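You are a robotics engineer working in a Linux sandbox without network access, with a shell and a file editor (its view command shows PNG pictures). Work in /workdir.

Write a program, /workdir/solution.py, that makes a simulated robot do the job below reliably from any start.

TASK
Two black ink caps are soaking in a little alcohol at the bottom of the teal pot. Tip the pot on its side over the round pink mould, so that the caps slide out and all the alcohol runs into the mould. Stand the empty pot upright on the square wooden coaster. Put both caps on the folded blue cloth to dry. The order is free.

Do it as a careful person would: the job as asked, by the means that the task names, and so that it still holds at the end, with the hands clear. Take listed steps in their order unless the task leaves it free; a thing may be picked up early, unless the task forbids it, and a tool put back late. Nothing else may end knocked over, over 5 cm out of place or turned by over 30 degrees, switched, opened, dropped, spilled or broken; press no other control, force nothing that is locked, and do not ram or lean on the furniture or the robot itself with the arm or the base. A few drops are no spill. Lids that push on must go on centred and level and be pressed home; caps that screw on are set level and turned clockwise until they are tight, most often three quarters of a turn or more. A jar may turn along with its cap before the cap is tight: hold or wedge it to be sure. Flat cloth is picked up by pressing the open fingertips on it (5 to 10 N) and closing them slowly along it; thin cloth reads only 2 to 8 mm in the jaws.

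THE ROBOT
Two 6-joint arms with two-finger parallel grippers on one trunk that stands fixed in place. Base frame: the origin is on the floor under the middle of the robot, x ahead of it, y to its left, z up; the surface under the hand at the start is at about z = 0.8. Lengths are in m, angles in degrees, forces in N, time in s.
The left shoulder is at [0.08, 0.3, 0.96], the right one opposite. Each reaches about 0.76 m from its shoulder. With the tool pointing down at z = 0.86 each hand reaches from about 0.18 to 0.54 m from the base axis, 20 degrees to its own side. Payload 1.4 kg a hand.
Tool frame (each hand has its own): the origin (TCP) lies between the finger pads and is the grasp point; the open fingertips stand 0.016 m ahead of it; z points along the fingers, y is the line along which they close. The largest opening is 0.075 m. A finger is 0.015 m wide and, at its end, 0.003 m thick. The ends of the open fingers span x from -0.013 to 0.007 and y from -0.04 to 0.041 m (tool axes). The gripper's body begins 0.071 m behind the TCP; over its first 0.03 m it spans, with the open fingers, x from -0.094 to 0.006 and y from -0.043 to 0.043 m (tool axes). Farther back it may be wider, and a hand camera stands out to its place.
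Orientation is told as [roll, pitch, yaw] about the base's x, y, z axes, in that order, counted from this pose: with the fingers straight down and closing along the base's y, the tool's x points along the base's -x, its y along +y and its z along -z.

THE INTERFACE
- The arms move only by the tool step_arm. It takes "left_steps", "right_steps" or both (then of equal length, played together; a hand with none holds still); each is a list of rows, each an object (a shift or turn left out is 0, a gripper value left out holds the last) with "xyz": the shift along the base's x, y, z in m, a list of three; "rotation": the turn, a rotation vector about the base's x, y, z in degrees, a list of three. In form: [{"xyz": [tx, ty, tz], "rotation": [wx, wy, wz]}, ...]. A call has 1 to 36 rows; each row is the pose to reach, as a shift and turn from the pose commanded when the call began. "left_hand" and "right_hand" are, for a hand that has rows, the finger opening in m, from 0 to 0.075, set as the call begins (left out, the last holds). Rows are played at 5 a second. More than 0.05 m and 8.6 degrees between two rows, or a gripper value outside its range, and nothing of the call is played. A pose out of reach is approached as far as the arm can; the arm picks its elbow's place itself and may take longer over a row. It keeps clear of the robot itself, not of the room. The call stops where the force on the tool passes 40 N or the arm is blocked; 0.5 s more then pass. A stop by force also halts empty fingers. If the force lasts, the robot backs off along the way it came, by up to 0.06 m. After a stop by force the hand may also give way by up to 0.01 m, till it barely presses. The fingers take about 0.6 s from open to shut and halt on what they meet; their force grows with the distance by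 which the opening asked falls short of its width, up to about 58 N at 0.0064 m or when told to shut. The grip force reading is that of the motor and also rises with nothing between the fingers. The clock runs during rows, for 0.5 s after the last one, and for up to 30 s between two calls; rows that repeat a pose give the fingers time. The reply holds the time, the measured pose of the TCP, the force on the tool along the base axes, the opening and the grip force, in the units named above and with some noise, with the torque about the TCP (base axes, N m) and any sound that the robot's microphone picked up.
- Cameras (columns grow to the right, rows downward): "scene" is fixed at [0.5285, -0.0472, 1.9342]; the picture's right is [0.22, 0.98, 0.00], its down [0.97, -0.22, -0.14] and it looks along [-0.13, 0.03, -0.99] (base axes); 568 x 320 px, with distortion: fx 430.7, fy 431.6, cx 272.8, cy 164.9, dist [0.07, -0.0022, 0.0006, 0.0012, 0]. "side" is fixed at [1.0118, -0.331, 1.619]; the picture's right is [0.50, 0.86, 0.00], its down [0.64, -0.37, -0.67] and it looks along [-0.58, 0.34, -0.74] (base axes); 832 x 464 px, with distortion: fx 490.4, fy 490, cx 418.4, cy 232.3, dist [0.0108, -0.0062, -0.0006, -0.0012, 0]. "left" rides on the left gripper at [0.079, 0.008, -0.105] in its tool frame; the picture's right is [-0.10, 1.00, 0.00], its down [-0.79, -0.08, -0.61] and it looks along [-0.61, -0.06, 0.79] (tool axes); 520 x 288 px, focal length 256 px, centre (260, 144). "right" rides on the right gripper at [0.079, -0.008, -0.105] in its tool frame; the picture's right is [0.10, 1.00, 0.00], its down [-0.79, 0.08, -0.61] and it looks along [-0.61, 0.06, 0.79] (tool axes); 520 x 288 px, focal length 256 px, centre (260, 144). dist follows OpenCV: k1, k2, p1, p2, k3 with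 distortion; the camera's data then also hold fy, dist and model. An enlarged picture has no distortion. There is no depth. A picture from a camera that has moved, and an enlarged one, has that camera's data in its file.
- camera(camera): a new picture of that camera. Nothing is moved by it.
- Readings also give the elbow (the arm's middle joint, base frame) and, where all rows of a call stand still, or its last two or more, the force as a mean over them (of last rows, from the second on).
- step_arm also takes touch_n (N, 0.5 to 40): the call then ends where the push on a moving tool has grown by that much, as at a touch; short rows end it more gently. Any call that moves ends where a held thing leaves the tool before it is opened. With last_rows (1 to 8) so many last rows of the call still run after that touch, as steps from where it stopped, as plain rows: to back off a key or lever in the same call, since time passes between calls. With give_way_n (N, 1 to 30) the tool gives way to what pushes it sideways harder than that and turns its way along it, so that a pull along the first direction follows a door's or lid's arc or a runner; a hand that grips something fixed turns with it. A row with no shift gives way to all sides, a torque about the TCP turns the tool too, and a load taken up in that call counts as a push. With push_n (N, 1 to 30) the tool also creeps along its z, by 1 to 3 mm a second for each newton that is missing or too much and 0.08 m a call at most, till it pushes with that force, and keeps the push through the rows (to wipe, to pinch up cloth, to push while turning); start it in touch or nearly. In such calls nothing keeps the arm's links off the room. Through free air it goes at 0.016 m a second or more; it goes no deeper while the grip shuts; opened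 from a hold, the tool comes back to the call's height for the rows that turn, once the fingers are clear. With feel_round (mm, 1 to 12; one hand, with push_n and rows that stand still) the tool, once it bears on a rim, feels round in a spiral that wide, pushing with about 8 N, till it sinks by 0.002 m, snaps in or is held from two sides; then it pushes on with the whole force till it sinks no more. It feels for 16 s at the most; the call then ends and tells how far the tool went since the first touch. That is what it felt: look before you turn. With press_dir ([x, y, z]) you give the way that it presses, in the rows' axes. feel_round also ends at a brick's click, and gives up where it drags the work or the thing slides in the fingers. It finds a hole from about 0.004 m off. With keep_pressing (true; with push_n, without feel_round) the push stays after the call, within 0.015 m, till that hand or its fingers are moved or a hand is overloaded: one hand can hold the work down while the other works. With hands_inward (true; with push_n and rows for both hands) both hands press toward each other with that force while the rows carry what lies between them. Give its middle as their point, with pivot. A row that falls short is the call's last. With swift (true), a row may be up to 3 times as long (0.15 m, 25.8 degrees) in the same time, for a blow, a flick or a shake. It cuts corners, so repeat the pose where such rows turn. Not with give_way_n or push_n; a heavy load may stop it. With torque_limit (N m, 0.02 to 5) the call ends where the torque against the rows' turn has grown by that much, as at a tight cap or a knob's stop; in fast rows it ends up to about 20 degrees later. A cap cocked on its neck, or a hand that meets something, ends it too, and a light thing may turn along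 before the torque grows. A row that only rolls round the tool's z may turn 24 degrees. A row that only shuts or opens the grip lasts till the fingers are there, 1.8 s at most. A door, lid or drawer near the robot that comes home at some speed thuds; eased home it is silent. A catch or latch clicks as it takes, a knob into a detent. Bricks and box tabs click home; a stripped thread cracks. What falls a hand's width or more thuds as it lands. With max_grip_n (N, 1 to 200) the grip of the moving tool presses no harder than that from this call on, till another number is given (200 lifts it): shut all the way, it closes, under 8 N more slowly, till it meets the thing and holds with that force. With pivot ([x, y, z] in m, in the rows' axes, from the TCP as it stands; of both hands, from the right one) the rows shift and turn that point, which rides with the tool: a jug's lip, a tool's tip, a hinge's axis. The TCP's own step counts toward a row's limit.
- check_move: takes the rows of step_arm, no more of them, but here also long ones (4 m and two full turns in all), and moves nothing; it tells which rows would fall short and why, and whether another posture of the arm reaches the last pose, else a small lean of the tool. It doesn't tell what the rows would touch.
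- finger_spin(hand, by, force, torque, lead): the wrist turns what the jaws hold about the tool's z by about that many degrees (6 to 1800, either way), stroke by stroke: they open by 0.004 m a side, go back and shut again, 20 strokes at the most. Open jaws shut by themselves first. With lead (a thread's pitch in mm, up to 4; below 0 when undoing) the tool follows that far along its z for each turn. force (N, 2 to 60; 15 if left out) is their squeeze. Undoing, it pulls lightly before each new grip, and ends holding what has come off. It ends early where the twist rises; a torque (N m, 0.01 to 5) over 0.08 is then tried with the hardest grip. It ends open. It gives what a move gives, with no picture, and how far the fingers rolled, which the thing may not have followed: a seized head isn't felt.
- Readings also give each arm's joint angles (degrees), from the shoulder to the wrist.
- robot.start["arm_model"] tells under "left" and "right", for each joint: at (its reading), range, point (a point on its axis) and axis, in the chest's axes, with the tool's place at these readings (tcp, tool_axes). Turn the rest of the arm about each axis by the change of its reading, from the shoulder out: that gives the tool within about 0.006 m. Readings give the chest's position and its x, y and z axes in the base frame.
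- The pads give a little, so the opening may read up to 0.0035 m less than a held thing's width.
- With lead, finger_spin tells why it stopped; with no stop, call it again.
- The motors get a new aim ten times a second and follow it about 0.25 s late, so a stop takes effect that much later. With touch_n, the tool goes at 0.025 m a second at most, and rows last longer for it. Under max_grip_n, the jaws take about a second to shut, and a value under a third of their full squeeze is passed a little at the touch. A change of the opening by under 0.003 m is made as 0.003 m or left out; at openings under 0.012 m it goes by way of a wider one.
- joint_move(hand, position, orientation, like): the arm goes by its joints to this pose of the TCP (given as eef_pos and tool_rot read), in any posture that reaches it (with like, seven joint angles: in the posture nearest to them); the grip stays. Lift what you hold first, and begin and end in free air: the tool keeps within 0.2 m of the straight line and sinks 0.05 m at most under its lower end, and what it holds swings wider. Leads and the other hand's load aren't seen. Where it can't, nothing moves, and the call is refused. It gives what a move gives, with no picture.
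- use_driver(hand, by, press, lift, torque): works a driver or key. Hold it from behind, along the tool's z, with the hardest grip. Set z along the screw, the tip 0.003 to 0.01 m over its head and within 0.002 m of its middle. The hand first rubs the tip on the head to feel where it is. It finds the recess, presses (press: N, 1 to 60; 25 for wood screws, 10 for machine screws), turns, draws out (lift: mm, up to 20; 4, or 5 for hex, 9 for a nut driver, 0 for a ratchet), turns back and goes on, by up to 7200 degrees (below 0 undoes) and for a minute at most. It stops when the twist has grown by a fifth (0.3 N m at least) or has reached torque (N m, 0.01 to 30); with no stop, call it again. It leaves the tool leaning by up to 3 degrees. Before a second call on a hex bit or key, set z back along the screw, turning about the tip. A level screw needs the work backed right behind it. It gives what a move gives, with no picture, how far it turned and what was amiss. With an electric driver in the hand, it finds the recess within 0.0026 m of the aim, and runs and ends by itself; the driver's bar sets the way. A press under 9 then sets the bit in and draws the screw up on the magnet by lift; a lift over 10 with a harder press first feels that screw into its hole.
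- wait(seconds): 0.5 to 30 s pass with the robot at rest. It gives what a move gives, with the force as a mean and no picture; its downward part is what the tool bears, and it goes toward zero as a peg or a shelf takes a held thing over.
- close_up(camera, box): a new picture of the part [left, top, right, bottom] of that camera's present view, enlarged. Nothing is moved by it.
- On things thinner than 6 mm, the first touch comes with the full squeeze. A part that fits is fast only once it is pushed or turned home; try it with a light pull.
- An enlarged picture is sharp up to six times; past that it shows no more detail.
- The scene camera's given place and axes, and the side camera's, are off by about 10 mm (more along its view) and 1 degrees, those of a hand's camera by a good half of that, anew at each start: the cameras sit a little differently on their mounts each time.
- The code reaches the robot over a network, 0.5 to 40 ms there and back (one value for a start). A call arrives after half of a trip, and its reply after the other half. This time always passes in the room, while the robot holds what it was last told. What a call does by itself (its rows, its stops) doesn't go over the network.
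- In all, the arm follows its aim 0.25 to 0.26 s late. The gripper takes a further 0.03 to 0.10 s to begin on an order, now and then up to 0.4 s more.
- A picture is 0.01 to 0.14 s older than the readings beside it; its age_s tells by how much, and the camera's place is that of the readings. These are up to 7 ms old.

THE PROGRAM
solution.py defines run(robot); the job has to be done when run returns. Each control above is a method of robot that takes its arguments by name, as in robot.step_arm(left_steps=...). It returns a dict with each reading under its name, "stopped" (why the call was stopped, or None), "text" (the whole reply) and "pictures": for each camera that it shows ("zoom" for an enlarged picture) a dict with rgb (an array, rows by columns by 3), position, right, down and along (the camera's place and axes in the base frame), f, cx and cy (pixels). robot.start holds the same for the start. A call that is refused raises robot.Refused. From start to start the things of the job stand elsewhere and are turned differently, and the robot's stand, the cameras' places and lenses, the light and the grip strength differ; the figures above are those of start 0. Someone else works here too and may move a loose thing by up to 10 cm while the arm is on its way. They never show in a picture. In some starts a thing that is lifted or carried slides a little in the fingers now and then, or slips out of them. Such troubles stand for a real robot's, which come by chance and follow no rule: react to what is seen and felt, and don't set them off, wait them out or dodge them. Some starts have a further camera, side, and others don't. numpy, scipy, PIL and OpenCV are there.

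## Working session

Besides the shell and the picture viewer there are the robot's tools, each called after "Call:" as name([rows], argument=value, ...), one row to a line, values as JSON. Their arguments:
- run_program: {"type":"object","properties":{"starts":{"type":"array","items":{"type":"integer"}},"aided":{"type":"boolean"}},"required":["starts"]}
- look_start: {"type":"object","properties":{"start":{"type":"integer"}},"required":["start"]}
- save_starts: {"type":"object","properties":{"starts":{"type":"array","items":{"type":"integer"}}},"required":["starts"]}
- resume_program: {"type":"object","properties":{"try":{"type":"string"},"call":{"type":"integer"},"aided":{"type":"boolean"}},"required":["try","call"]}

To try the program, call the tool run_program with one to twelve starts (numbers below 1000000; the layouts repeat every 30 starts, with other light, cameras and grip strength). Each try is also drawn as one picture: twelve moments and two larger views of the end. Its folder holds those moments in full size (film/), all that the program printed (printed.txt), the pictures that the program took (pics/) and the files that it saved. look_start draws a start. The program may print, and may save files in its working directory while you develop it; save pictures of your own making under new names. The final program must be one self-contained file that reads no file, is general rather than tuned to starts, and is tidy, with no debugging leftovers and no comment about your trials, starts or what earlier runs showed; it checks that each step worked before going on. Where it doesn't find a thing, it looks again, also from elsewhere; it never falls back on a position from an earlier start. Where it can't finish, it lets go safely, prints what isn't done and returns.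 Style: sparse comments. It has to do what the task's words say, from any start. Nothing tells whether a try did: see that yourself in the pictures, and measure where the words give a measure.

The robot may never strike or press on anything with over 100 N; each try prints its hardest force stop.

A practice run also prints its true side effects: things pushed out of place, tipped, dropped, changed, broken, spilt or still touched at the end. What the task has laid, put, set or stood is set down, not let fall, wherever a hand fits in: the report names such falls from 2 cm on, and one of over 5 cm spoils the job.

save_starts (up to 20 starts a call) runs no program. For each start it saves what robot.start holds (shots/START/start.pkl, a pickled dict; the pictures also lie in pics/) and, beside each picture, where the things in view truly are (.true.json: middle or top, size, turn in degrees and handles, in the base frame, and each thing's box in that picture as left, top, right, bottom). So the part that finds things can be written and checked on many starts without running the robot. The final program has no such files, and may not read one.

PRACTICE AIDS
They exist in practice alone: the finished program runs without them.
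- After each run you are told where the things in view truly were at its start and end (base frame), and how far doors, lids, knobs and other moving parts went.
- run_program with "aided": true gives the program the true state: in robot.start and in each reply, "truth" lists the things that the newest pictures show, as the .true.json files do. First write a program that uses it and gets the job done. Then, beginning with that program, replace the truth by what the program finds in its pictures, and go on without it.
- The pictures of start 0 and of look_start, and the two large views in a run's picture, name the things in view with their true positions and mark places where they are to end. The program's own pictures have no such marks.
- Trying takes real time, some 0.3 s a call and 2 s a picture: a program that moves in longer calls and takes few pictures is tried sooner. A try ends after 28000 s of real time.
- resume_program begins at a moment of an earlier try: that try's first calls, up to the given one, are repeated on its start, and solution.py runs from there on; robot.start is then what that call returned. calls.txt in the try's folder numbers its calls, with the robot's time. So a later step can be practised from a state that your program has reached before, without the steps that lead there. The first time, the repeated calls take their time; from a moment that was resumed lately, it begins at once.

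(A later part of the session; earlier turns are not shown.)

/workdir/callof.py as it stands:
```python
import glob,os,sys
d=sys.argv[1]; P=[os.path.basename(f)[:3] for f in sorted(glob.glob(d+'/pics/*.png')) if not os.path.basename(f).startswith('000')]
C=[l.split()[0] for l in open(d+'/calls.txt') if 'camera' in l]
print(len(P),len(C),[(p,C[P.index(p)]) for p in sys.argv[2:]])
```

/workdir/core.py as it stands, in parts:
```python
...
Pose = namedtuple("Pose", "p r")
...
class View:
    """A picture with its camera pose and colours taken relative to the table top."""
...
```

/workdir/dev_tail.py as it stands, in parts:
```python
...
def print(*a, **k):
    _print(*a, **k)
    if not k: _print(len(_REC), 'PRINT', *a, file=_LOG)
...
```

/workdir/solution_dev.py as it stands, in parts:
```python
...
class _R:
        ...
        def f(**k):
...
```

Call:
run_program(starts=[200,201,202,203,204,205,206,207,208,209])

```text
start 200: the program ran to its end; ended at 408 s after 259 calls; force stops 0; side effects: none; picture: runs/054_start200/film.png
truly, at the start (base frame, m): tool pot middle [0.48, -0.05, 0.837], turned -90.0 degrees; coaster mould middle [0.513, 0.081, 0.807], turned 3.0 degrees; wooden coaster middle [0.476, -0.178, 0.806], turned -132.0 degrees; ink bottle cap middle [0.48, -0.063, 0.821], turned -90.0 degrees; folded cleaning cloth middle [0.413, 0.332, 0.81], turned 137.0 degrees; ink bottle cap middle [0.48, -0.037, 0.821], turned -90.0 degrees; white ink bottle middle [0.615, -0.346, 0.843], turned -86.0 degrees; ink bottle cap middle [0.611, -0.401, 0.873], turned -71.0 degrees; mixing cup middle [0.615, 0.37, 0.833], turned -94.0 degrees; teal ink bottle middle [0.611, -0.401, 0.843], turned -71.0 degrees; ink bottle cap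 middle [0.611, -0.458, 0.873], turned -70.0 degrees; blue ink bottle middle [0.611, -0.458, 0.843], turned -70.0 degrees; mixing cup middle [0.625, 0.455, 0.833], turned -108.0 degrees; ink bottle cap middle [0.613, -0.519, 0.873], turned -89.0 degrees; purple ink bottle middle [0.613, -0.519, 0.843], turned -89.0 degrees; red ink bottle middle [0.697, -0.373, 0.843], turned -89.0 degrees
truly, at the end (base frame, m): tool pot middle [0.482, -0.177, 0.849], turned -100.0 degrees; coaster mould middle [0.513, 0.081, 0.807], turned 3.0 degrees; wooden coaster middle [0.476, -0.178, 0.806], turned -132.0 degrees; ink bottle cap middle [0.394, 0.348, 0.829], turned -125.0 degrees; folded cleaning cloth middle [0.413, 0.332, 0.81], turned 137.0 degrees; ink bottle cap middle [0.432, 0.302, 0.829], turned -103.0 degrees; ink bottle cap middle [0.611, -0.458, 0.873], turned -70.0 degrees; ink bottle cap middle [0.611, -0.401, 0.873], turned -71.0 degrees; ink bottle cap middle [0.613, -0.519, 0.873], turned -89.0 degrees; blue ink bottle middle [0.611, -0.458, 0.843], turned -70.0 degrees; teal ink bottle middle [0.611, -0.401, 0.843], turned -71.0 degrees; ink bottle cap middle [0.615, -0.346, 0.873], turned -86.0 degrees; ink bottle cap middle [0.612, -0.576, 0.873], turned -106.0 degrees; purple ink bottle middle [0.613, -0.519, 0.843], turned -89.0 degrees; white ink bottle middle [0.615, -0.346, 0.843], turned -86.0 degrees; pink ink bottle middle [0.612, -0.576, 0.843], turned -106.0 degrees
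truly, parts that move: drive socket turns from 0 (shut) to 360 (open) degrees: 0 at the start, 0 to 0 on the way, 0 at the end; turner switch turns from -12 (shut) to 12 (open) degrees: -12 at the start, -12 to -12 on the way, -12 at the end
Done.

start 201: the program ran to its end; ended at 492 s after 290 calls; force stops 0; side effects: none; picture: runs/054_start201/film.png
truly, at the start (base frame, m): tool pot middle [0.48, -0.05, 0.837], turned -90.0 degrees; coaster mould middle [0.397, 0.059, 0.807], turned -78.0 degrees; wooden coaster middle [0.498, -0.166, 0.806], turned -35.0 degrees; ink bottle cap middle [0.48, -0.063, 0.821], turned -90.0 degrees; folded cleaning cloth middle [0.429, 0.319, 0.81], turned -84.0 degrees; ink bottle cap middle [0.615, -0.346, 0.873], turned -86.0 degrees; white ink bottle middle [0.615, -0.346, 0.843], turned -86.0 degrees; mixing cup middle [0.615, 0.37, 0.833], turned -94.0 degrees; ink bottle cap middle [0.611, -0.401, 0.873], turned -71.0 degrees; teal ink bottle middle [0.611, -0.401, 0.843], turned -71.0 degrees; ink bottle cap middle [0.611, -0.458, 0.873], turned -70.0 degrees; blue ink bottle middle [0.611, -0.458, 0.843], turned -70.0 degrees; mixing cup middle [0.625, 0.455, 0.833], turned -108.0 degrees; ink bottle cap middle [0.613, -0.519, 0.873], turned -89.0 degrees; purple ink bottle middle [0.613, -0.519, 0.843], turned -89.0 degrees; red ink bottle middle [0.697, -0.373, 0.843], turned -89.0 degrees
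truly, at the end (base frame, m): tool pot middle [0.499, -0.169, 0.849], turned -104.0 degrees; coaster mould middle [0.397, 0.059, 0.807], turned -78.0 degrees; wooden coaster middle [0.498, -0.166, 0.806], turned -34.0 degrees; ink bottle cap middle [0.427, 0.34, 0.829], turned -78.0 degrees; folded cleaning cloth middle [0.429, 0.319, 0.81], turned -84.0 degrees; ink bottle cap middle [0.428, 0.288, 0.829], turned -148.0 degrees; ink bottle cap middle [0.611, -0.458, 0.873], turned -70.0 degrees; ink bottle cap middle [0.611, -0.401, 0.873], turned -71.0 degrees; ink bottle cap middle [0.613, -0.519, 0.873], turned -89.0 degrees; blue ink bottle middle [0.611, -0.458, 0.843], turned -70.0 degrees; teal ink bottle middle [0.611, -0.401, 0.843], turned -71.0 degrees; ink bottle cap middle [0.615, -0.346, 0.873], turned -86.0 degrees; ink bottle cap middle [0.612, -0.576, 0.873], turned -106.0 degrees; purple ink bottle middle [0.613, -0.519, 0.843], turned -89.0 degrees; white ink bottle middle [0.615, -0.346, 0.843], turned -86.0 degrees; mixing cup middle [0.615, 0.37, 0.833], turned -94.0 degrees
truly, parts that move: drive socket turns from 0 (shut) to 360 (open) degrees: 0 at the start, 0 to 0 on the way, 0 at the end; turner switch turns from -12 (shut) to 12 (open) degrees: -12 at the start, -12 to -12 on the way, -12 at the end
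Done.

start 202: the program ran to its end; ended at 416 s after 260 calls; force stops 0; side effects: none; picture: runs/054_start202/film.png
truly, at the start (base frame, m): tool pot middle [0.48, -0.05, 0.837], turned -90.0 degrees; coaster mould middle [0.411, 0.068, 0.807], turned 112.0 degrees; wooden coaster middle [0.412, -0.222, 0.806], turned 29.0 degrees; ink bottle cap middle [0.48, -0.063, 0.821], turned -90.0 degrees; folded cleaning cloth middle [0.414, 0.399, 0.81], turned -15.0 degrees; ink bottle cap middle [0.615, -0.346, 0.873], turned -86.0 degrees; white ink bottle middle [0.615, -0.346, 0.843], turned -86.0 degrees; ink bottle cap middle [0.611, -0.401, 0.873], turned -71.0 degrees; mixing cup middle [0.615, 0.37, 0.833], turned -94.0 degrees; teal ink bottle middle [0.611, -0.401, 0.843], turned -71.0 degrees; ink bottle cap middle [0.611, -0.458, 0.873], turned -70.0 degrees; blue ink bottle middle [0.611, -0.458, 0.843], turned -70.0 degrees; mixing cup middle [0.625, 0.455, 0.833], turned -108.0 degrees; ink bottle cap middle [0.613, -0.519, 0.873], turned -89.0 degrees; purple ink bottle middle [0.613, -0.519, 0.843], turned -89.0 degrees; red ink bottle middle [0.697, -0.373, 0.843], turned -89.0 degrees
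truly, at the end (base frame, m): tool pot middle [0.419, -0.219, 0.849], turned -77.0 degrees; coaster mould middle [0.411, 0.068, 0.807], turned 112.0 degrees; wooden coaster middle [0.412, -0.222, 0.806], turned 29.0 degrees; ink bottle cap middle [0.414, 0.366, 0.829], turned -117.0 degrees; folded cleaning cloth middle [0.414, 0.399, 0.81], turned -15.0 degrees; ink bottle cap middle [0.405, 0.423, 0.829], turned -74.0 degrees; ink bottle cap middle [0.611, -0.458, 0.873], turned -70.0 degrees; ink bottle cap middle [0.611, -0.401, 0.873], turned -71.0 degrees; ink bottle cap middle [0.613, -0.519, 0.873], turned -89.0 degrees; blue ink bottle middle [0.611, -0.458, 0.843], turned -70.0 degrees; ink bottle cap middle [0.615, -0.346, 0.873], turned -86.0 degrees; teal ink bottle middle [0.611, -0.401, 0.843], turned -71.0 degrees; purple ink bottle middle [0.613, -0.519, 0.843], turned -89.0 degrees; ink bottle cap middle [0.612, -0.576, 0.873], turned -106.0 degrees; white ink bottle middle [0.615, -0.346, 0.843], turned -86.0 degrees; pink ink bottle middle [0.612, -0.576, 0.843], turned -106.0 degrees
truly, parts that move: drive socket turns from 0 (shut) to 360 (open) degrees: 0 at the start, 0 to 0 on the way, 0 at the end; turner switch turns from -12 (shut) to 12 (open) degrees: -12 at the start, -12 to -12 on the way, -12 at the end
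Done.

start 203: the program ran to its end; ended at 465 s after 286 calls; force stops 0; side effects: none; picture: runs/054_start203/film.png
truly, at the start (base frame, m): tool pot middle [0.53, -0.1, 0.837], turned -90.0 degrees; coaster mould middle [0.425, 0.021, 0.807], turned -168.0 degrees; wooden coaster middle [0.501, -0.282, 0.806], turned -137.0 degrees; ink bottle cap middle [0.53, -0.113, 0.821], turned -90.0 degrees; folded cleaning cloth middle [0.48, 0.259, 0.81], turned 81.0 degrees; ink bottle cap middle [0.53, -0.087, 0.821], turned -90.0 degrees; mixing cup middle [0.665, 0.32, 0.833], turned -94.0 degrees; ink bottle cap middle [0.665, -0.396, 0.873], turned -86.0 degrees; white ink bottle middle [0.665, -0.396, 0.843], turned -86.0 degrees; mixing cup middle [0.675, 0.405, 0.833], turned -108.0 degrees; ink bottle cap middle [0.661, -0.451, 0.873], turned -71.0 degrees; teal ink bottle middle [0.661, -0.451, 0.843], turned -71.0 degrees; ink bottle cap middle [0.661, -0.508, 0.873], turned -70.0 degrees; blue ink bottle middle [0.661, -0.508, 0.843], turned -70.0 degrees; ink bottle cap middle [0.663, -0.569, 0.873], turned -89.0 degrees; purple ink bottle middle [0.663, -0.569, 0.843], turned -89.0 degrees
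truly, at the end (base frame, m): tool pot middle [0.504, -0.285, 0.849], turned -107.0 degrees; coaster mould middle [0.425, 0.021, 0.807], turned -168.0 degrees; wooden coaster middle [0.501, -0.282, 0.806], turned -137.0 degrees; ink bottle cap middle [0.477, 0.276, 0.829], turned -93.0 degrees; folded cleaning cloth middle [0.48, 0.259, 0.81], turned 81.0 degrees; ink bottle cap middle [0.465, 0.225, 0.829], turned -154.0 degrees; ink bottle cap middle [0.661, -0.451, 0.873], turned -71.0 degrees; ink bottle cap middle [0.661, -0.508, 0.873], turned -70.0 degrees; ink bottle cap middle [0.665, -0.396, 0.873], turned -86.0 degrees; teal ink bottle middle [0.661, -0.451, 0.843], turned -71.0 degrees; blue ink bottle middle [0.661, -0.508, 0.843], turned -70.0 degrees; ink bottle cap middle [0.663, -0.569, 0.873], turned -89.0 degrees; white ink bottle middle [0.665, -0.396, 0.843], turned -86.0 degrees; purple ink bottle middle [0.663, -0.569, 0.843], turned -89.0 degrees; mixing cup middle [0.675, 0.405, 0.833], turned -108.0 degrees; ink bottle cap middle [0.662, -0.626, 0.873], turned -106.0 degrees
truly, parts that move: drive socket turns from 0 (shut) to 360 (open) degrees: 0 at the start, 0 to 0 on the way, 0 at the end; turner switch turns from -12 (shut) to 12 (open) degrees: -12 at the start, -12 to -12 on the way, -12 at the end
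Done.

start 204: the program ran to its end; ended at 586 s after 337 calls; force stops 0; side effects: none; picture: runs/054_start204/film.png
truly, at the start (base frame, m): tool pot middle [0.48, -0.1, 0.837], turned -90.0 degrees; coaster mould middle [0.481, 0.014, 0.807], turned 96.0 degrees; wooden coaster middle [0.409, -0.234, 0.806], turned 93.0 degrees; ink bottle cap middle [0.48, -0.113, 0.821], turned -90.0 degrees; folded cleaning cloth middle [0.435, 0.227, 0.81], turned 125.0 degrees; ink bottle cap middle [0.48, -0.087, 0.821], turned -90.0 degrees; mixing cup middle [0.615, 0.32, 0.833], turned -94.0 degrees; ink bottle cap middle [0.615, -0.396, 0.873], turned -86.0 degrees; white ink bottle middle [0.615, -0.396, 0.843], turned -86.0 degrees; mixing cup middle [0.625, 0.405, 0.833], turned -108.0 degrees; ink bottle cap middle [0.611, -0.451, 0.873], turned -71.0 degrees; teal ink bottle middle [0.611, -0.451, 0.843], turned -71.0 degrees; ink bottle cap middle [0.611, -0.508, 0.873], turned -70.0 degrees; blue ink bottle middle [0.611, -0.508, 0.843], turned -70.0 degrees; red ink bottle middle [0.697, -0.423, 0.843], turned -89.0 degrees; ink bottle cap middle [0.613, -0.569, 0.873], turned -89.0 degrees
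truly, at the end (base frame, m): tool pot middle [0.411, -0.234, 0.849], turned -66.0 degrees; coaster mould middle [0.481, 0.014, 0.807], turned 96.0 degrees; wooden coaster middle [0.409, -0.234, 0.806], turned 93.0 degrees; ink bottle cap middle [0.437, 0.197, 0.829], turned 99.0 degrees; folded cleaning cloth middle [0.435, 0.227, 0.81], turned 125.0 degrees; ink bottle cap middle [0.443, 0.253, 0.837], turned -47.0 degrees; mixing cup middle [0.625, 0.405, 0.833], turned -108.0 degrees; ink bottle cap middle [0.611, -0.451, 0.873], turned -71.0 degrees; ink bottle cap middle [0.611, -0.508, 0.873], turned -70.0 degrees; mixing cup middle [0.615, 0.32, 0.833], turned -94.0 degrees; ink bottle cap middle [0.615, -0.396, 0.873], turned -86.0 degrees; teal ink bottle middle [0.611, -0.451, 0.843], turned -71.0 degrees; sponge middle [0.62, 0.56, 0.816]; blue ink bottle middle [0.611, -0.508, 0.843], turned -70.0 degrees; white ink bottle middle [0.615, -0.396, 0.843], turned -86.0 degrees; purple ink bottle middle [0.613, -0.569, 0.843], turned -89.0 degrees
truly, parts that move: drive socket turns from 0 (shut) to 360 (open) degrees: 0 at the start, 0 to 0 on the way, 0 at the end; turner switch turns from -12 (shut) to 12 (open) degrees: -12 at the start, -12 to -12 on the way, -12 at the end
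Setback: the cap is not where it was.
Setback: the cap is not where it was.
Setback: the cap is not where it was.
Setback: the cap is not where it was.
Done.

start 205: the program ran to its end; ended at 409 s after 253 calls; force stops 0; side effects: none; picture: runs/054_start205/film.png
truly, at the start (base frame, m): tool pot middle [0.43, -0.05, 0.837], turned -90.0 degrees; coaster mould middle [0.372, 0.083, 0.807], turned 81.0 degrees; wooden coaster middle [0.407, -0.166, 0.806], turned -74.0 degrees; ink bottle cap middle [0.43, -0.063, 0.821], turned -90.0 degrees; folded cleaning cloth middle [0.342, 0.338, 0.81], turned 90.0 degrees; ink bottle cap middle [0.43, -0.037, 0.821], turned -90.0 degrees; ink bottle cap middle [0.565, -0.346, 0.873], turned -86.0 degrees; white ink bottle middle [0.565, -0.346, 0.843], turned -86.0 degrees; mixing cup middle [0.565, 0.37, 0.833], turned -94.0 degrees; ink bottle cap middle [0.561, -0.401, 0.873], turned -71.0 degrees; teal ink bottle middle [0.561, -0.401, 0.843], turned -71.0 degrees; ink bottle cap middle [0.561, -0.458, 0.873], turned -70.0 degrees; blue ink bottle middle [0.561, -0.458, 0.843], turned -70.0 degrees; mixing cup middle [0.575, 0.455, 0.833], turned -108.0 degrees; red ink bottle middle [0.647, -0.373, 0.843], turned -89.0 degrees; ink bottle cap middle [0.563, -0.519, 0.873], turned -89.0 degrees
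truly, at the end (base frame, m): tool pot middle [0.406, -0.165, 0.849], turned -67.0 degrees; coaster mould middle [0.369, 0.084, 0.807], turned 81.0 degrees; wooden coaster middle [0.407, -0.166, 0.806], turned -74.0 degrees; ink bottle cap middle [0.337, 0.306, 0.837], turned 122.0 degrees; folded cleaning cloth middle [0.342, 0.338, 0.81], turned 90.0 degrees; ink bottle cap middle [0.334, 0.361, 0.829], turned -41.0 degrees; ink bottle cap middle [0.561, -0.458, 0.873], turned -70.0 degrees; ink bottle cap middle [0.561, -0.401, 0.873], turned -71.0 degrees; ink bottle cap middle [0.563, -0.519, 0.873], turned -89.0 degrees; mixing cup middle [0.565, 0.37, 0.833], turned -94.0 degrees; mixing cup middle [0.575, 0.455, 0.833], turned -108.0 degrees; blue ink bottle middle [0.561, -0.458, 0.843], turned -70.0 degrees; teal ink bottle middle [0.561, -0.401, 0.843], turned -71.0 degrees; ink bottle cap middle [0.565, -0.346, 0.873], turned -86.0 degrees; ink bottle cap middle [0.562, -0.576, 0.873], turned -106.0 degrees; purple ink bottle middle [0.563, -0.519, 0.843], turned -89.0 degrees
truly, parts that move: drive socket turns from 0 (shut) to 360 (open) degrees: 0 at the start, 0 to 0 on the way, 0 at the end; turner switch turns from -12 (shut) to 12 (open) degrees: -12 at the start, -12 to -12 on the way, -12 at the end
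Done.

start 206: the program ran to its end; ended at 479 s after 290 calls; force stops 0; side effects: none; picture: runs/054_start206/film.png
truly, at the start (base frame, m): tool pot middle [0.48, -0.05, 0.837], turned -90.0 degrees; coaster mould middle [0.395, 0.104, 0.807], turned 62.0 degrees; wooden coaster middle [0.392, -0.193, 0.806], turned -149.0 degrees; ink bottle cap middle [0.48, -0.063, 0.821], turned -90.0 degrees; folded cleaning cloth middle [0.379, 0.292, 0.81], turned 82.0 degrees; ink bottle cap middle [0.48, -0.037, 0.821], turned -90.0 degrees; white ink bottle middle [0.615, -0.346, 0.843], turned -86.0 degrees; mixing cup middle [0.615, 0.37, 0.833], turned -94.0 degrees; ink bottle cap middle [0.611, -0.401, 0.873], turned -71.0 degrees; teal ink bottle middle [0.611, -0.401, 0.843], turned -71.0 degrees; ink bottle cap middle [0.611, -0.458, 0.873], turned -70.0 degrees; blue ink bottle middle [0.611, -0.458, 0.843], turned -70.0 degrees; mixing cup middle [0.625, 0.455, 0.833], turned -108.0 degrees; ink bottle cap middle [0.613, -0.519, 0.873], turned -89.0 degrees; purple ink bottle middle [0.613, -0.519, 0.843], turned -89.0 degrees; red ink bottle middle [0.697, -0.373, 0.843], turned -89.0 degrees
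truly, at the end (base frame, m): tool pot middle [0.395, -0.191, 0.849], turned -67.0 degrees; coaster mould middle [0.395, 0.104, 0.807], turned 62.0 degrees; wooden coaster middle [0.392, -0.193, 0.806], turned -149.0 degrees; ink bottle cap middle [0.382, 0.314, 0.829], turned 117.0 degrees; folded cleaning cloth middle [0.379, 0.292, 0.81], turned 82.0 degrees; ink bottle cap middle [0.386, 0.257, 0.829], turned 169.0 degrees; ink bottle cap middle [0.611, -0.458, 0.873], turned -70.0 degrees; mixing cup middle [0.615, 0.37, 0.833], turned -94.0 degrees; mixing cup middle [0.625, 0.455, 0.833], turned -108.0 degrees; ink bottle cap middle [0.611, -0.401, 0.873], turned -71.0 degrees; ink bottle cap middle [0.613, -0.519, 0.873], turned -89.0 degrees; blue ink bottle middle [0.611, -0.458, 0.843], turned -70.0 degrees; teal ink bottle middle [0.611, -0.401, 0.843], turned -71.0 degrees; ink bottle cap middle [0.615, -0.346, 0.873], turned -86.0 degrees; ink bottle cap middle [0.612, -0.576, 0.873], turned -106.0 degrees; purple ink bottle middle [0.613, -0.519, 0.843], turned -89.0 degrees
truly, parts that move: drive socket turns from 0 (shut) to 360 (open) degrees: 0 at the start, 0 to 0 on the way, 0 at the end; turner switch turns from -12 (shut) to 12 (open) degrees: -12 at the start, -12 to -12 on the way, -12 at the end
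Done.

start 207: the program ran to its end; ended at 449 s after 268 calls; force stops 0; side effects: none; picture: runs/054_start207/film.png
truly, at the start (base frame, m): tool pot middle [0.43, -0.05, 0.837], turned -90.0 degrees; coaster mould middle [0.479, 0.091, 0.807], turned -176.0 degrees; wooden coaster middle [0.456, -0.195, 0.806], turned 23.0 degrees; folded cleaning cloth middle [0.417, 0.284, 0.81], turned -177.0 degrees; ink bottle cap middle [0.43, -0.037, 0.821], turned -90.0 degrees; ink bottle cap middle [0.565, -0.346, 0.873], turned -86.0 degrees; white ink bottle middle [0.565, -0.346, 0.843], turned -86.0 degrees; mixing cup middle [0.565, 0.37, 0.833], turned -94.0 degrees; ink bottle cap middle [0.561, -0.401, 0.873], turned -71.0 degrees; teal ink bottle middle [0.561, -0.401, 0.843], turned -71.0 degrees; mixing cup middle [0.575, 0.455, 0.833], turned -108.0 degrees; red ink bottle middle [0.647, -0.373, 0.843], turned -89.0 degrees; ink bottle cap middle [0.563, -0.519, 0.873], turned -89.0 degrees; purple ink bottle middle [0.563, -0.519, 0.843], turned -89.0 degrees; turner switch middle [0.7, 0.254, 0.941], turned to -12.0 degrees (shut -12.0, open 12.0); drive socket middle [0.7, 0.203, 0.896], turned to 0.0 degrees (shut 0.0, open 360.0)
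truly, at the end (base frame, m): tool pot middle [0.46, -0.193, 0.849], turned -110.0 degrees; coaster mould middle [0.479, 0.091, 0.807], turned -176.0 degrees; wooden coaster middle [0.456, -0.195, 0.806], turned 23.0 degrees; ink bottle cap middle [0.428, 0.248, 0.829], turned 111.0 degrees; folded cleaning cloth middle [0.417, 0.284, 0.81], turned -177.0 degrees; ink bottle cap middle [0.409, 0.304, 0.829], turned 10.0 degrees; ink bottle cap middle [0.561, -0.458, 0.873], turned -70.0 degrees; ink bottle cap middle [0.561, -0.401, 0.873], turned -71.0 degrees; mixing cup middle [0.565, 0.37, 0.833], turned -94.0 degrees; mixing cup middle [0.575, 0.455, 0.833], turned -108.0 degrees; ink bottle cap middle [0.563, -0.519, 0.873], turned -89.0 degrees; teal ink bottle middle [0.561, -0.401, 0.843], turned -71.0 degrees; ink bottle cap middle [0.565, -0.346, 0.873], turned -86.0 degrees; ink bottle cap middle [0.562, -0.576, 0.873], turned -106.0 degrees; purple ink bottle middle [0.563, -0.519, 0.843], turned -89.0 degrees; white ink bottle middle [0.565, -0.346, 0.843], turned -86.0 degrees
truly, parts that move: turner switch turns from -12 (shut) to 12 (open) degrees: -12 at the start, -12 to -12 on the way, -12 at the end; drive socket turns from 0 (shut) to 360 (open) degrees: 0 at the start, 0 to 0 on the way, 0 at the end
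Done.

start 208: the program ran to its end; ended at 452 s after 270 calls; force stops 0; side effects: none; picture: runs/054_start208/film.png
truly, at the start (base frame, m): tool pot middle [0.53, -0.1, 0.837], turned -90.0 degrees; coaster mould middle [0.522, 0.025, 0.807], turned -52.0 degrees; wooden coaster middle [0.525, -0.274, 0.806], turned 3.0 degrees; ink bottle cap middle [0.53, -0.113, 0.821], turned -90.0 degrees; folded cleaning cloth middle [0.476, 0.294, 0.81], turned 161.0 degrees; ink bottle cap middle [0.53, -0.087, 0.821], turned -90.0 degrees; mixing cup middle [0.665, 0.32, 0.833], turned -94.0 degrees; ink bottle cap middle [0.665, -0.396, 0.873], turned -86.0 degrees; white ink bottle middle [0.665, -0.396, 0.843], turned -86.0 degrees; mixing cup middle [0.675, 0.405, 0.833], turned -108.0 degrees; ink bottle cap middle [0.661, -0.451, 0.873], turned -71.0 degrees; teal ink bottle middle [0.661, -0.451, 0.843], turned -71.0 degrees; ink bottle cap middle [0.661, -0.508, 0.873], turned -70.0 degrees; blue ink bottle middle [0.661, -0.508, 0.843], turned -70.0 degrees; red ink bottle middle [0.747, -0.423, 0.843], turned -89.0 degrees; ink bottle cap middle [0.663, -0.569, 0.873], turned -89.0 degrees
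truly, at the end (base frame, m): tool pot middle [0.529, -0.274, 0.849], turned -101.0 degrees; coaster mould middle [0.522, 0.025, 0.807], turned -52.0 degrees; wooden coaster middle [0.525, -0.274, 0.806], turned 3.0 degrees; ink bottle cap middle [0.487, 0.256, 0.829], turned 80.0 degrees; folded cleaning cloth middle [0.476, 0.294, 0.81], turned 161.0 degrees; ink bottle cap middle [0.482, 0.315, 0.829], turned 88.0 degrees; ink bottle cap middle [0.661, -0.451, 0.873], turned -71.0 degrees; ink bottle cap middle [0.661, -0.508, 0.873], turned -70.0 degrees; mixing cup middle [0.675, 0.405, 0.833], turned -108.0 degrees; ink bottle cap middle [0.665, -0.396, 0.873], turned -86.0 degrees; mixing cup middle [0.665, 0.32, 0.833], turned -94.0 degrees; teal ink bottle middle [0.661, -0.451, 0.843], turned -71.0 degrees; blue ink bottle middle [0.661, -0.508, 0.843], turned -70.0 degrees; ink bottle cap middle [0.663, -0.569, 0.873], turned -89.0 degrees; white ink bottle middle [0.665, -0.396, 0.843], turned -86.0 degrees; sponge middle [0.67, 0.56, 0.816]
truly, parts that move: drive socket turns from 0 (shut) to 360 (open) degrees: 0 at the start, 0 to 0 on the way, 0 at the end; turner switch turns from -12 (shut) to 12 (open) degrees: -12 at the start, -12 to -12 on the way, -12 at the end
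Done.

start 209: the program ran to its end; ended at 405 s after 254 calls; force stops 0; side effects: none; picture: runs/054_start209/film.png
truly, at the start (base frame, m): tool pot middle [0.43, -0.05, 0.837], turned -90.0 degrees; coaster mould middle [0.367, 0.068, 0.807], turned 2.0 degrees; wooden coaster middle [0.408, -0.28, 0.806], turned -125.0 degrees; ink bottle cap middle [0.43, -0.063, 0.821], turned -90.0 degrees; folded cleaning cloth middle [0.366, 0.352, 0.81], turned 18.0 degrees; ink bottle cap middle [0.43, -0.037, 0.821], turned -90.0 degrees; ink bottle cap middle [0.565, -0.346, 0.873], turned -86.0 degrees; white ink bottle middle [0.565, -0.346, 0.843], turned -86.0 degrees; mixing cup middle [0.565, 0.37, 0.833], turned -94.0 degrees; ink bottle cap middle [0.561, -0.401, 0.873], turned -71.0 degrees; teal ink bottle middle [0.561, -0.401, 0.843], turned -71.0 degrees; ink bottle cap middle [0.561, -0.458, 0.873], turned -70.0 degrees; blue ink bottle middle [0.561, -0.458, 0.843], turned -70.0 degrees; mixing cup middle [0.575, 0.455, 0.833], turned -108.0 degrees; red ink bottle middle [0.647, -0.373, 0.843], turned -89.0 degrees; ink bottle cap middle [0.563, -0.519, 0.873], turned -89.0 degrees
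truly, at the end (base frame, m): tool pot middle [0.41, -0.274, 0.849], turned -135.0 degrees; coaster mould middle [0.367, 0.068, 0.807], turned 2.0 degrees; wooden coaster middle [0.408, -0.28, 0.806], turned -125.0 degrees; ink bottle cap middle [0.355, 0.323, 0.829], turned 128.0 degrees; folded cleaning cloth middle [0.366, 0.352, 0.81], turned 18.0 degrees; ink bottle cap middle [0.368, 0.377, 0.829], turned 74.0 degrees; ink bottle cap middle [0.561, -0.458, 0.873], turned -70.0 degrees; ink bottle cap middle [0.561, -0.401, 0.873], turned -71.0 degrees; ink bottle cap middle [0.563, -0.519, 0.873], turned -89.0 degrees; blue ink bottle middle [0.561, -0.458, 0.843], turned -70.0 degrees; mixing cup middle [0.565, 0.37, 0.833], turned -94.0 degrees; mixing cup middle [0.575, 0.455, 0.833], turned -108.0 degrees; teal ink bottle middle [0.561, -0.401, 0.843], turned -71.0 degrees; ink bottle cap middle [0.565, -0.346, 0.873], turned -86.0 degrees; ink bottle cap middle [0.562, -0.576, 0.873], turned -106.0 degrees; purple ink bottle middle [0.563, -0.519, 0.843], turned -89.0 degrees
truly, parts that move: drive socket turns from 0 (shut) to 360 (open) degrees: 0 at the start, 0 to 0 on the way, 0 at the end; turner switch turns from -12 (shut) to 12 (open) degrees: -12 at the start, -12 to -12 on the way, -12 at the end
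Done.
```

```bash
cd /workdir && python3 t23.py 054 && python3 t27.py 054; ls runs/054_start204/pics/*.png | xargs -n1 basename | tr '\n' ' '; cat src/b_vision2.py
```

```text
000_left.png 000_right.png 000_scene.png 000_side.png 004_scene.png 005_side.png 008_scene.png 009_side.png 011_left.png 014_scene.png 015_side.png 017_left.png 020_scene.png 021_side.png 023_left.png 024_left.png 028_scene.png 029_side.png 031_right.png 034_scene.png 035_side.png 037_right.png 040_scene.png 041_side.png 043_right.png 044_right.png 047_scene.png 048_side.png 053_right.png 058_right.png 064_right.png 071_right.png 076_right.png 080_right.png 083_right.png 088_right.png 089_left.png 090_scene.png 091_side.png 096_right.png 097_left.png 098_scene.png 099_side.png 103_right.png 104_left.png 105_scene.png 106_side.png 114_right.png 118_right.png 123_right.png 142_right.png 145_right.png 149_right.png 151_scene.png 152_side.png 154_left.png 155_scene.png 156_side.png 157_right.png 173_right.png 178_left.png 181_left.png 188_left.png 198_scene.png 199_side.png 202_left.png 206_left.png 209_left.png 220_scene.png 221_side.png 224_left.png 227_left.png 231_left.png 242_scene.png 243_side.png 246_left.png 249_left.png 257_left.png 267_scene.png 268_side.png 271_left.png 274_left.png 279_left.png 300_left.png 301_scene.png 302_side.png 315_left.png 319_left.png 322_left.png 325_left.png 330_left.png 351_left.png 352_scene.png 353_side.png 367_left.png 371_left.png 374_scene.png 375_side.png 

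# A cap is (x, y, z, yaw, tilt): the place of its middle and the way its nozzle points.
CAP_PARTS = [prism(CAP_R, 0, CAP_SKIRT, 14) - UP * CAP_H / 2,
             np.vstack([prism(NOZZLE_R, CAP_SKIRT, CAP_SKIRT, 5), prism(CAP_TIP_R, CAP_H, CAP_H, 8)]) - UP * CAP_H / 2]
CAP_RESTS = ([(0.0096, yaw, 105.0) for yaw in range(0, 360, 20)] + [(CAP_H / 2, 0, 0.0)]
             + [(0.02, yaw, 28.0) for yaw in range(0, 360, 60)])
CAP_STEPS = np.diag([0.002, 0.002, 0.002, 8, 8])[[0, 1, 3, 2, 4]]


def cap_pose(cap):
    return Pose(cap[..., :3], about("z", cap[..., 3]) @ about("y", cap[..., 4]))


class CapFinder:
    """Explains the black patches around a place by up to two caps, in all the views at once."""

    def __init__(self, views, middle, radius):
        self.views, self.middle, self.radius = views, middle, radius
        self.boxes, gains = [], []
        for view in views:
            pixels = view.project(middle + prism(radius + 0.02, -0.01, 0.04, 12))
            low = np.clip(pixels.min(0), 0, view.size - 2).astype(int)
            high = np.clip(pixels.max(0), low + 2, view.size).astype(int)
            self.boxes.append((low, high))
            gains.append(view.black[low[1]:high[1], low[0]:high[0]].ravel())
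        self.gain = np.concatenate(gains).astype(np.float32)

    def mask(self, cap, grow=1.0):
        pose, masks = cap_pose(cap), []
        for view, (low, high) in zip(self.views, self.boxes):
            mask = np.zeros((high - low)[::-1], np.uint8)
            for part in CAP_PARTS:
                pixels = (view.project(apply(pose, grow * part)) - low) * 16
                cv2.fillConvexPoly(mask, cv2.convexHull(pixels.astype(np.int32)), 255, cv2.LINE_AA, 4)
            masks.append(mask.ravel())
        return (np.concatenate(masks) / np.float32(255)) ** 3

    def guesses(self, floor, wanted, count=300):
        x, y = grid(*[np.arange(-self.radius, self.radius + 0.001, 0.003)] * 2)
        spots = (self.middle + np.stack([x, y, 0 * x], 1))[np.hypot(x, y) < self.radius]
        spots[:, 2] = TABLE + floor(spots)
        black = np.max([view.sample(view.black, view.project(spots + UP * CAP_R)) for view in self.views], 0)
        spots = spots[wanted(spots) & (black > 0)]
        if not len(spots):
            return []
        inner = np.vstack([part[::2] * 0.85 for part in CAP_PARTS] + [np.outer(np.linspace(-0.014, 0.014, 8), UP)])
        caps = np.vstack([np.column_stack([spots + UP * z, np.tile([yaw, tilt], (len(spots), 1))])
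                          for z, yaw, tilt in CAP_RESTS])
        points = apply(cap_pose(caps), inner)
        score = np.mean([view.sample(view.black, view.project(points)).mean(1) for view in self.views], 0)
        best = np.argsort(-score)[:4 * count]
        best = best[score[best] > -0.1]
        crowd = np.tril(np.linalg.norm(caps[best, None, :2] - caps[best, :2], axis=-1) < 0.007).sum(1)
        return caps[best[np.argsort(crowd, kind="stable")[:count]]]

    def refine(self, cap, others, steps):
        """Pattern search for the best cover of the black that the others leave."""
        gain = self.gain * (1 - np.max([self.mask(other) for other in others] or [0], 0))
        rest, area = cap.copy(), self.mask(cap).sum()

        def value(c):
            return self.mask(c) @ gain - 0.02 * area * (abs(c[2] - rest[2]) / 0.004 + abs(c[4] - rest[4]) / 12)

        best = value(cap)
        for scale in (1, 1, 1, 0.5, 0.5, 0.5, 0.25, 0.25):
            for step in np.vstack([steps, -steps]) * scale:
                while (trial := value(cap + step)) > best:
                    best, cap = trial, cap + step
        return cap

    def quality(self, cap, others):
        """Near 1 where the outline is black within and clear all round."""
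        mask, free = self.mask(cap), 1 - np.max([self.mask(other, 1.2) for other in others] or [0], 0)
        ring = np.maximum(self.mask(cap, 1.6) - self.mask(cap, 1.2), 0) * free
        return mask @ self.gain / max(mask.sum(), 1) - ring @ self.gain.clip(0) / max(ring.sum(), 1)

    def find(self, floor, wanted):
        guesses = self.guesses(floor, wanted)
        if not len(guesses):
            return []
        masks = np.array([self.mask(cap) for cap in guesses])
        alone = masks @ self.gain
        together = alone[:, None] + alone - (masks * np.maximum(self.gain, 0)) @ masks.T
        together[np.linalg.norm(guesses[:, None, :3] - guesses[:, :3], axis=-1) < 0.012] = -np.inf
        pair = np.unravel_index(together.argmax(), together.shape)
        two = together[pair] > alone.max() + 0.15 * masks[alone.argmax()].sum()
        caps = list(guesses[list(pair) if two else [alone.argmax()]])
        for steps in (CAP_STEPS[:3], CAP_STEPS):
            for i, cap in enumerate(caps):
                caps[i] = self.refine(cap, caps[:i] + caps[i + 1:], steps)
        return [cap for i, cap in enumerate(caps) if self.quality(cap, caps[:i] + caps[i + 1:]) > 0.5]
```

View /workdir/pics/a.png

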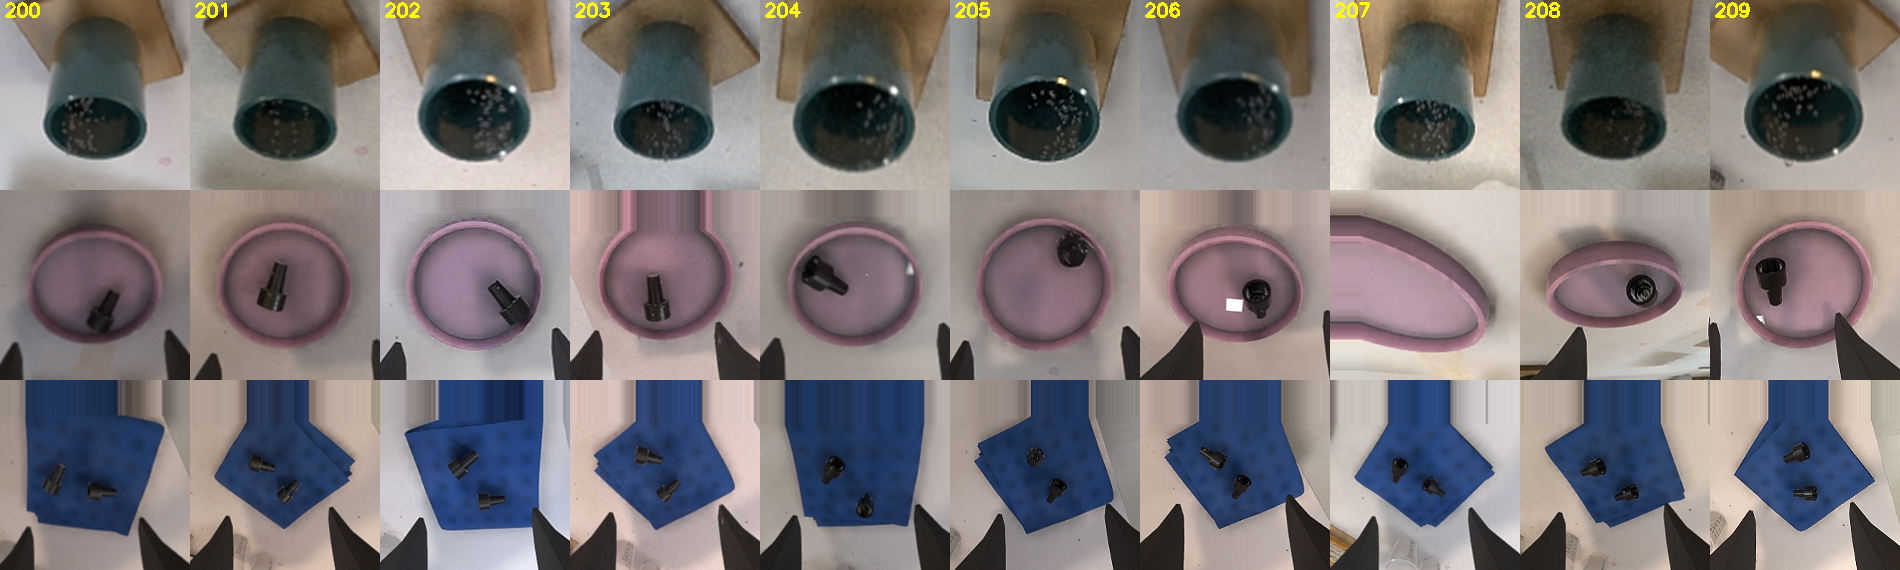

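```bash
cd /workdir && python3 - <<'EOF'
import cv2,numpy as np
d='runs/054_start204/pics/'
rows=[['178','181','188'],['202','206','209'],['224','227','231'],['246','249','257'],['271','274','279']]
im=np.vstack([np.hstack([cv2.putText(cv2.imread(d+n+'_left.png'),n,(5,20),0,0.7,(0,255,255),2) for n in r]) for r in rows])
cv2.imwrite('pics/c.png',im); print(im.shape)
EOF
```

```text
(1440, 1560, 3)
```

View /workdir/pics/c.png

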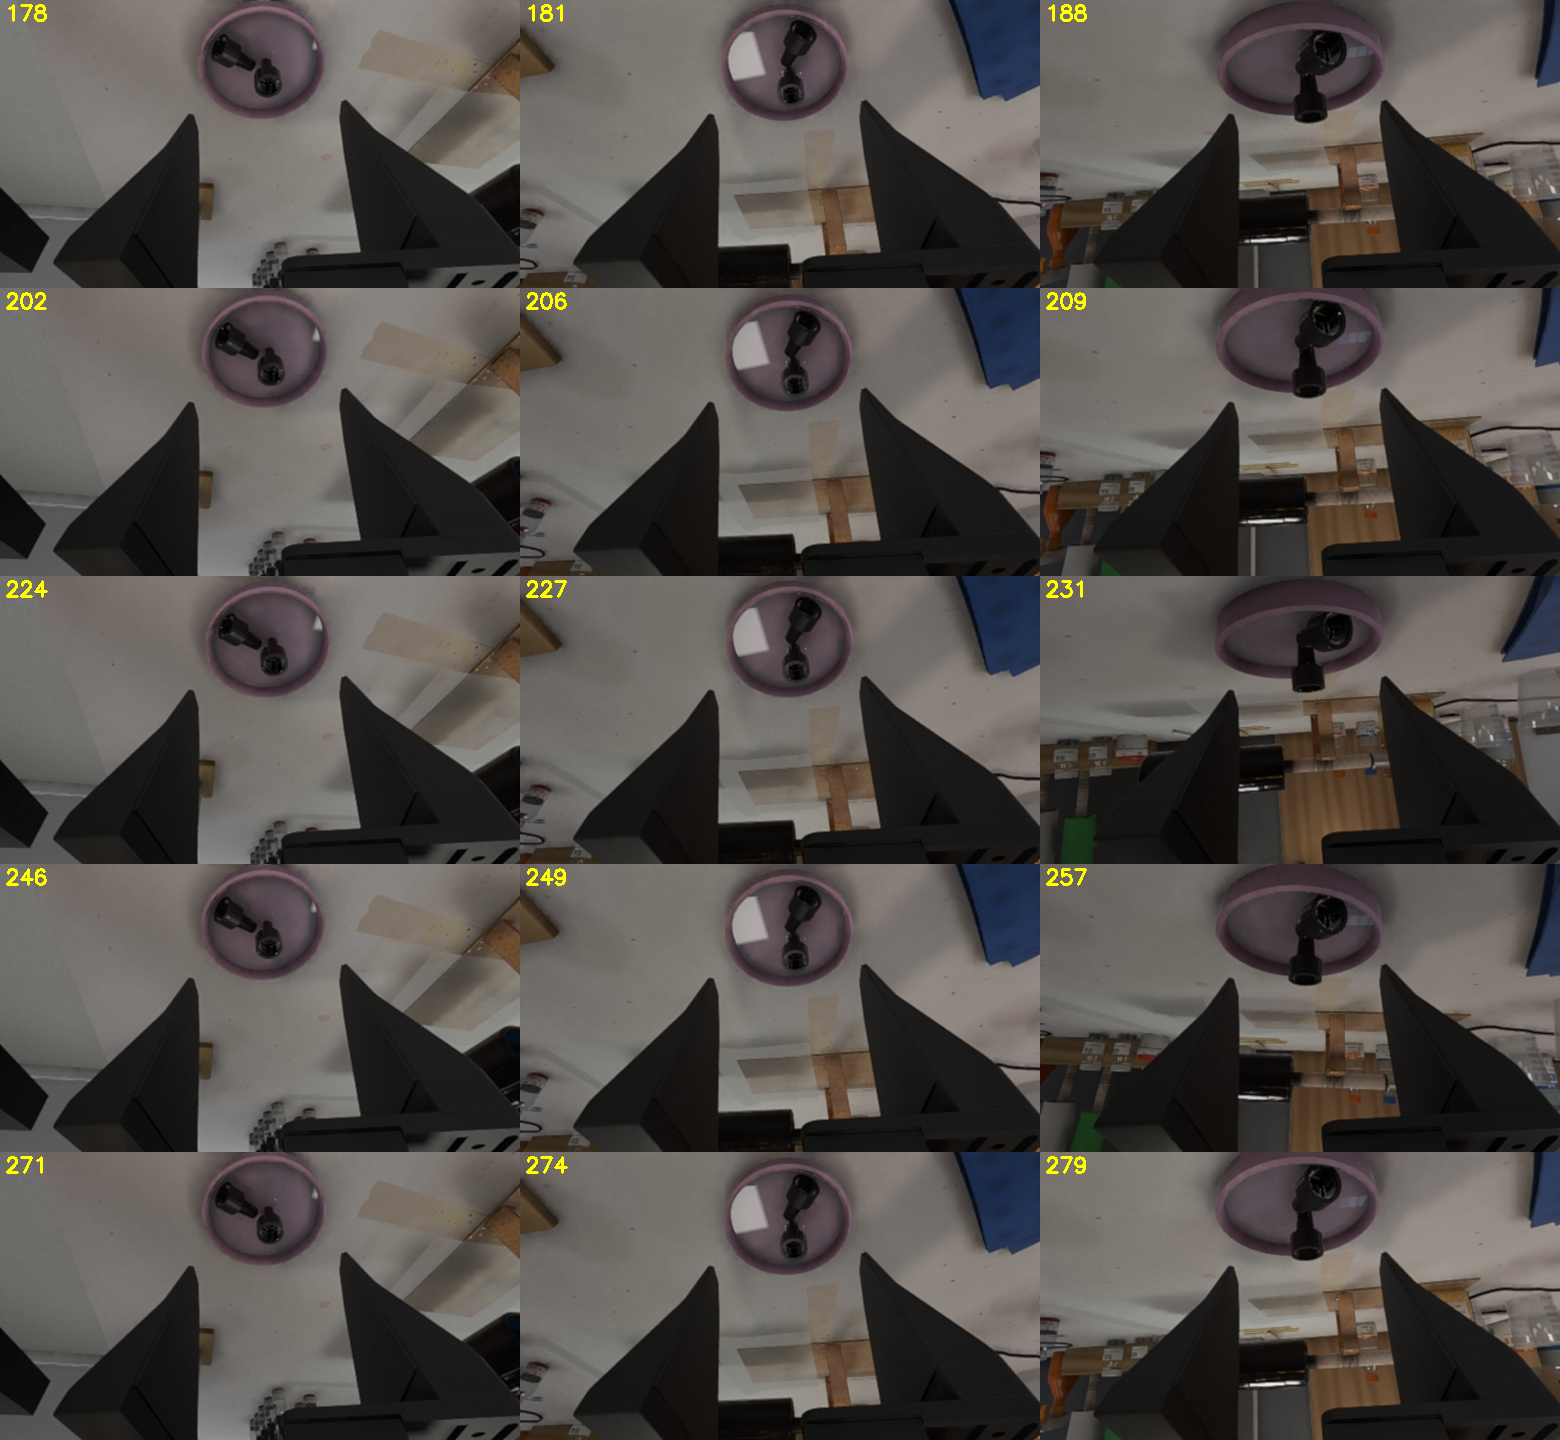

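```bash
cd /workdir && python3 callof.py runs/054_start204 173 178 188; sed -n 1,75p src/b_vision.py; python3 - <<'EOF'
import cv2,json,numpy as np
from core import *
def load(f):
    j=json.load(open(f[:-4]+'.json')); j['rgb']=cv2.imread(f)[...,::-1].copy()
    return View(j,Pose(np.array(j['position']),np.array([j['right'],j['down'],j['along']]).T)),j['rgb']
out=[]
for n in ('188','209','231','257','279'):
    v,rgb=load(f'runs/054_start204/pics/{n}_left.png')
    a=cv2.resize(np.clip(rgb[:140,165:355,::-1]*2.0,0,255).astype(np.uint8),None,fx=2,fy=2)
    b=cv2.resize(((v.black[:140,165:355].clip(-1,1)+1)*127).astype(np.uint8),None,fx=2,fy=2)
    out.append(np.vstack([a,np.dstack([b]*3)]))
cv2.imwrite('pics/c.png',np.hstack(out))
EOF
```

```text
94 94 [('173', '150'), ('178', '154'), ('188', '163')]


# ---------------------------------------------------------------- vision

Fit = namedtuple("Fit", "pose information cover")


class View:
    """A picture with its camera pose and colours taken relative to the table top."""

    def __init__(self, picture, camera):
        self.rgb, self.camera = picture["rgb"], camera
        self.lens = np.array([[picture["f"], 0, picture["cx"] - 0.5],
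                              [0, picture.get("fy", picture["f"]), picture["cy"] - 0.5],
                              [0, 0, 1]])
        if "dist" in picture:
            self.rgb = cv2.undistort(self.rgb, self.lens, np.array(picture["dist"], float))
        self.size = np.array(self.rgb.shape[1::-1])
        soft = np.log(cv2.GaussianBlur(self.rgb.astype(np.float32), (0, 0), 1.0) + 4)
        tone = np.dstack([soft[..., 0] - soft[..., 1], soft[..., 2] - soft[..., 1], soft[..., 1]])
        table = self._table_tone(tone)
        white = np.exp(table[2] + [table[0], 0, table[1]]) - 4
        red, blue, light = np.moveaxis(tone - table, -1, 0)
        self.light = light
        r, g, b = np.moveaxis(cv2.GaussianBlur(self.rgb.astype(np.float32), (0, 0), 0.7) / white, -1, 0)
        self.black = np.clip((0.5 - np.max([r, g, b], 0) - 1.5 * (r - g).clip(0) - 0.5 * (b - g).clip(0)) / 0.1, -1, 1)
        self.colour = {
            "teal": np.min([-red - 0.07, 0.04 - 0.5 * red - blue, blue + 0.12], 0),
            "pink": np.min([red - 0.11, blue - 0.03, 0.08 + 0.6 * red - blue], 0),
            "wood": np.min([red - 0.06, -blue - 0.15, light + 1.3], 0),
            "blue": np.min([-red - 0.18, blue - 0.25], 0),
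            "bare": np.min([0.07 - abs(red), 0.1 - abs(blue), light + 0.4], 0),
        }

    def _table_tone(self, tone):
        rows, columns = np.mgrid[0:self.size[1]:4, 0:self.size[0]:4]
        spot = self.on_level(np.stack([columns, rows], -1), TABLE)
        t = tone[::4, ::4]
        grey = (abs(t[..., 0] - 0.05) < 0.17) & (abs(t[..., 1] + 0.04) < 0.14) & (t[..., 2] > 3.9)
        table = grey & (abs(spot[..., 0] - 0.5) < 0.2) & (abs(spot[..., 1]) < 0.55)
        t = t[table if table.sum() > 200 else grey]
        return np.median(t, 0) if len(t) else np.array([0.05, -0.04, 4.9])

    def project(self, points):
        q = (points - self.camera.p) @ self.camera.r @ self.lens.T
        return q[..., :2] / np.maximum(q[..., 2:], 1e-3)

    def rays(self, pixels):
        q = np.concatenate([pixels, np.ones(pixels.shape[:-1] + (1,))], -1)
        return unit(q @ np.linalg.inv(self.lens).T @ self.camera.r.T)

    def on_level(self, pixels, z):
        d = self.rays(pixels)
        return self.camera.p + d * ((z - self.camera.p[2]) / np.minimum(d[..., 2:], -1e-3))

    def scale(self, point):
        """Pixels per metre at a point."""
        return self.lens[0, 0] / np.linalg.norm(point - self.camera.p)

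    def framed(self, pixels, border=0):
        return ((pixels >= border) & (pixels <= self.size - 1 - border)).all(-1)

    def sample(self, image, pixels, outside=0.0):
        return map_coordinates(image.astype(np.float32), [pixels[..., 1], pixels[..., 0]],
                               order=1, cval=outside)

    def blobs(self, colour):
        mask = cv2.morphologyEx((self.colour[colour] > 0).astype(np.uint8), cv2.MORPH_OPEN, np.ones((3, 3)))
        _, _, stats, middles = cv2.connectedComponentsWithStats(mask)
        return [(middles[i], stats[i, 4]) for i in 1 + np.argsort(-stats[1:, 4])[:8]]


def silhouette(view, body, pose, count=140):
    """Body points spread along its outline, with their pixels and outward normals."""
    pixels = view.project(apply(pose, body.points))
```

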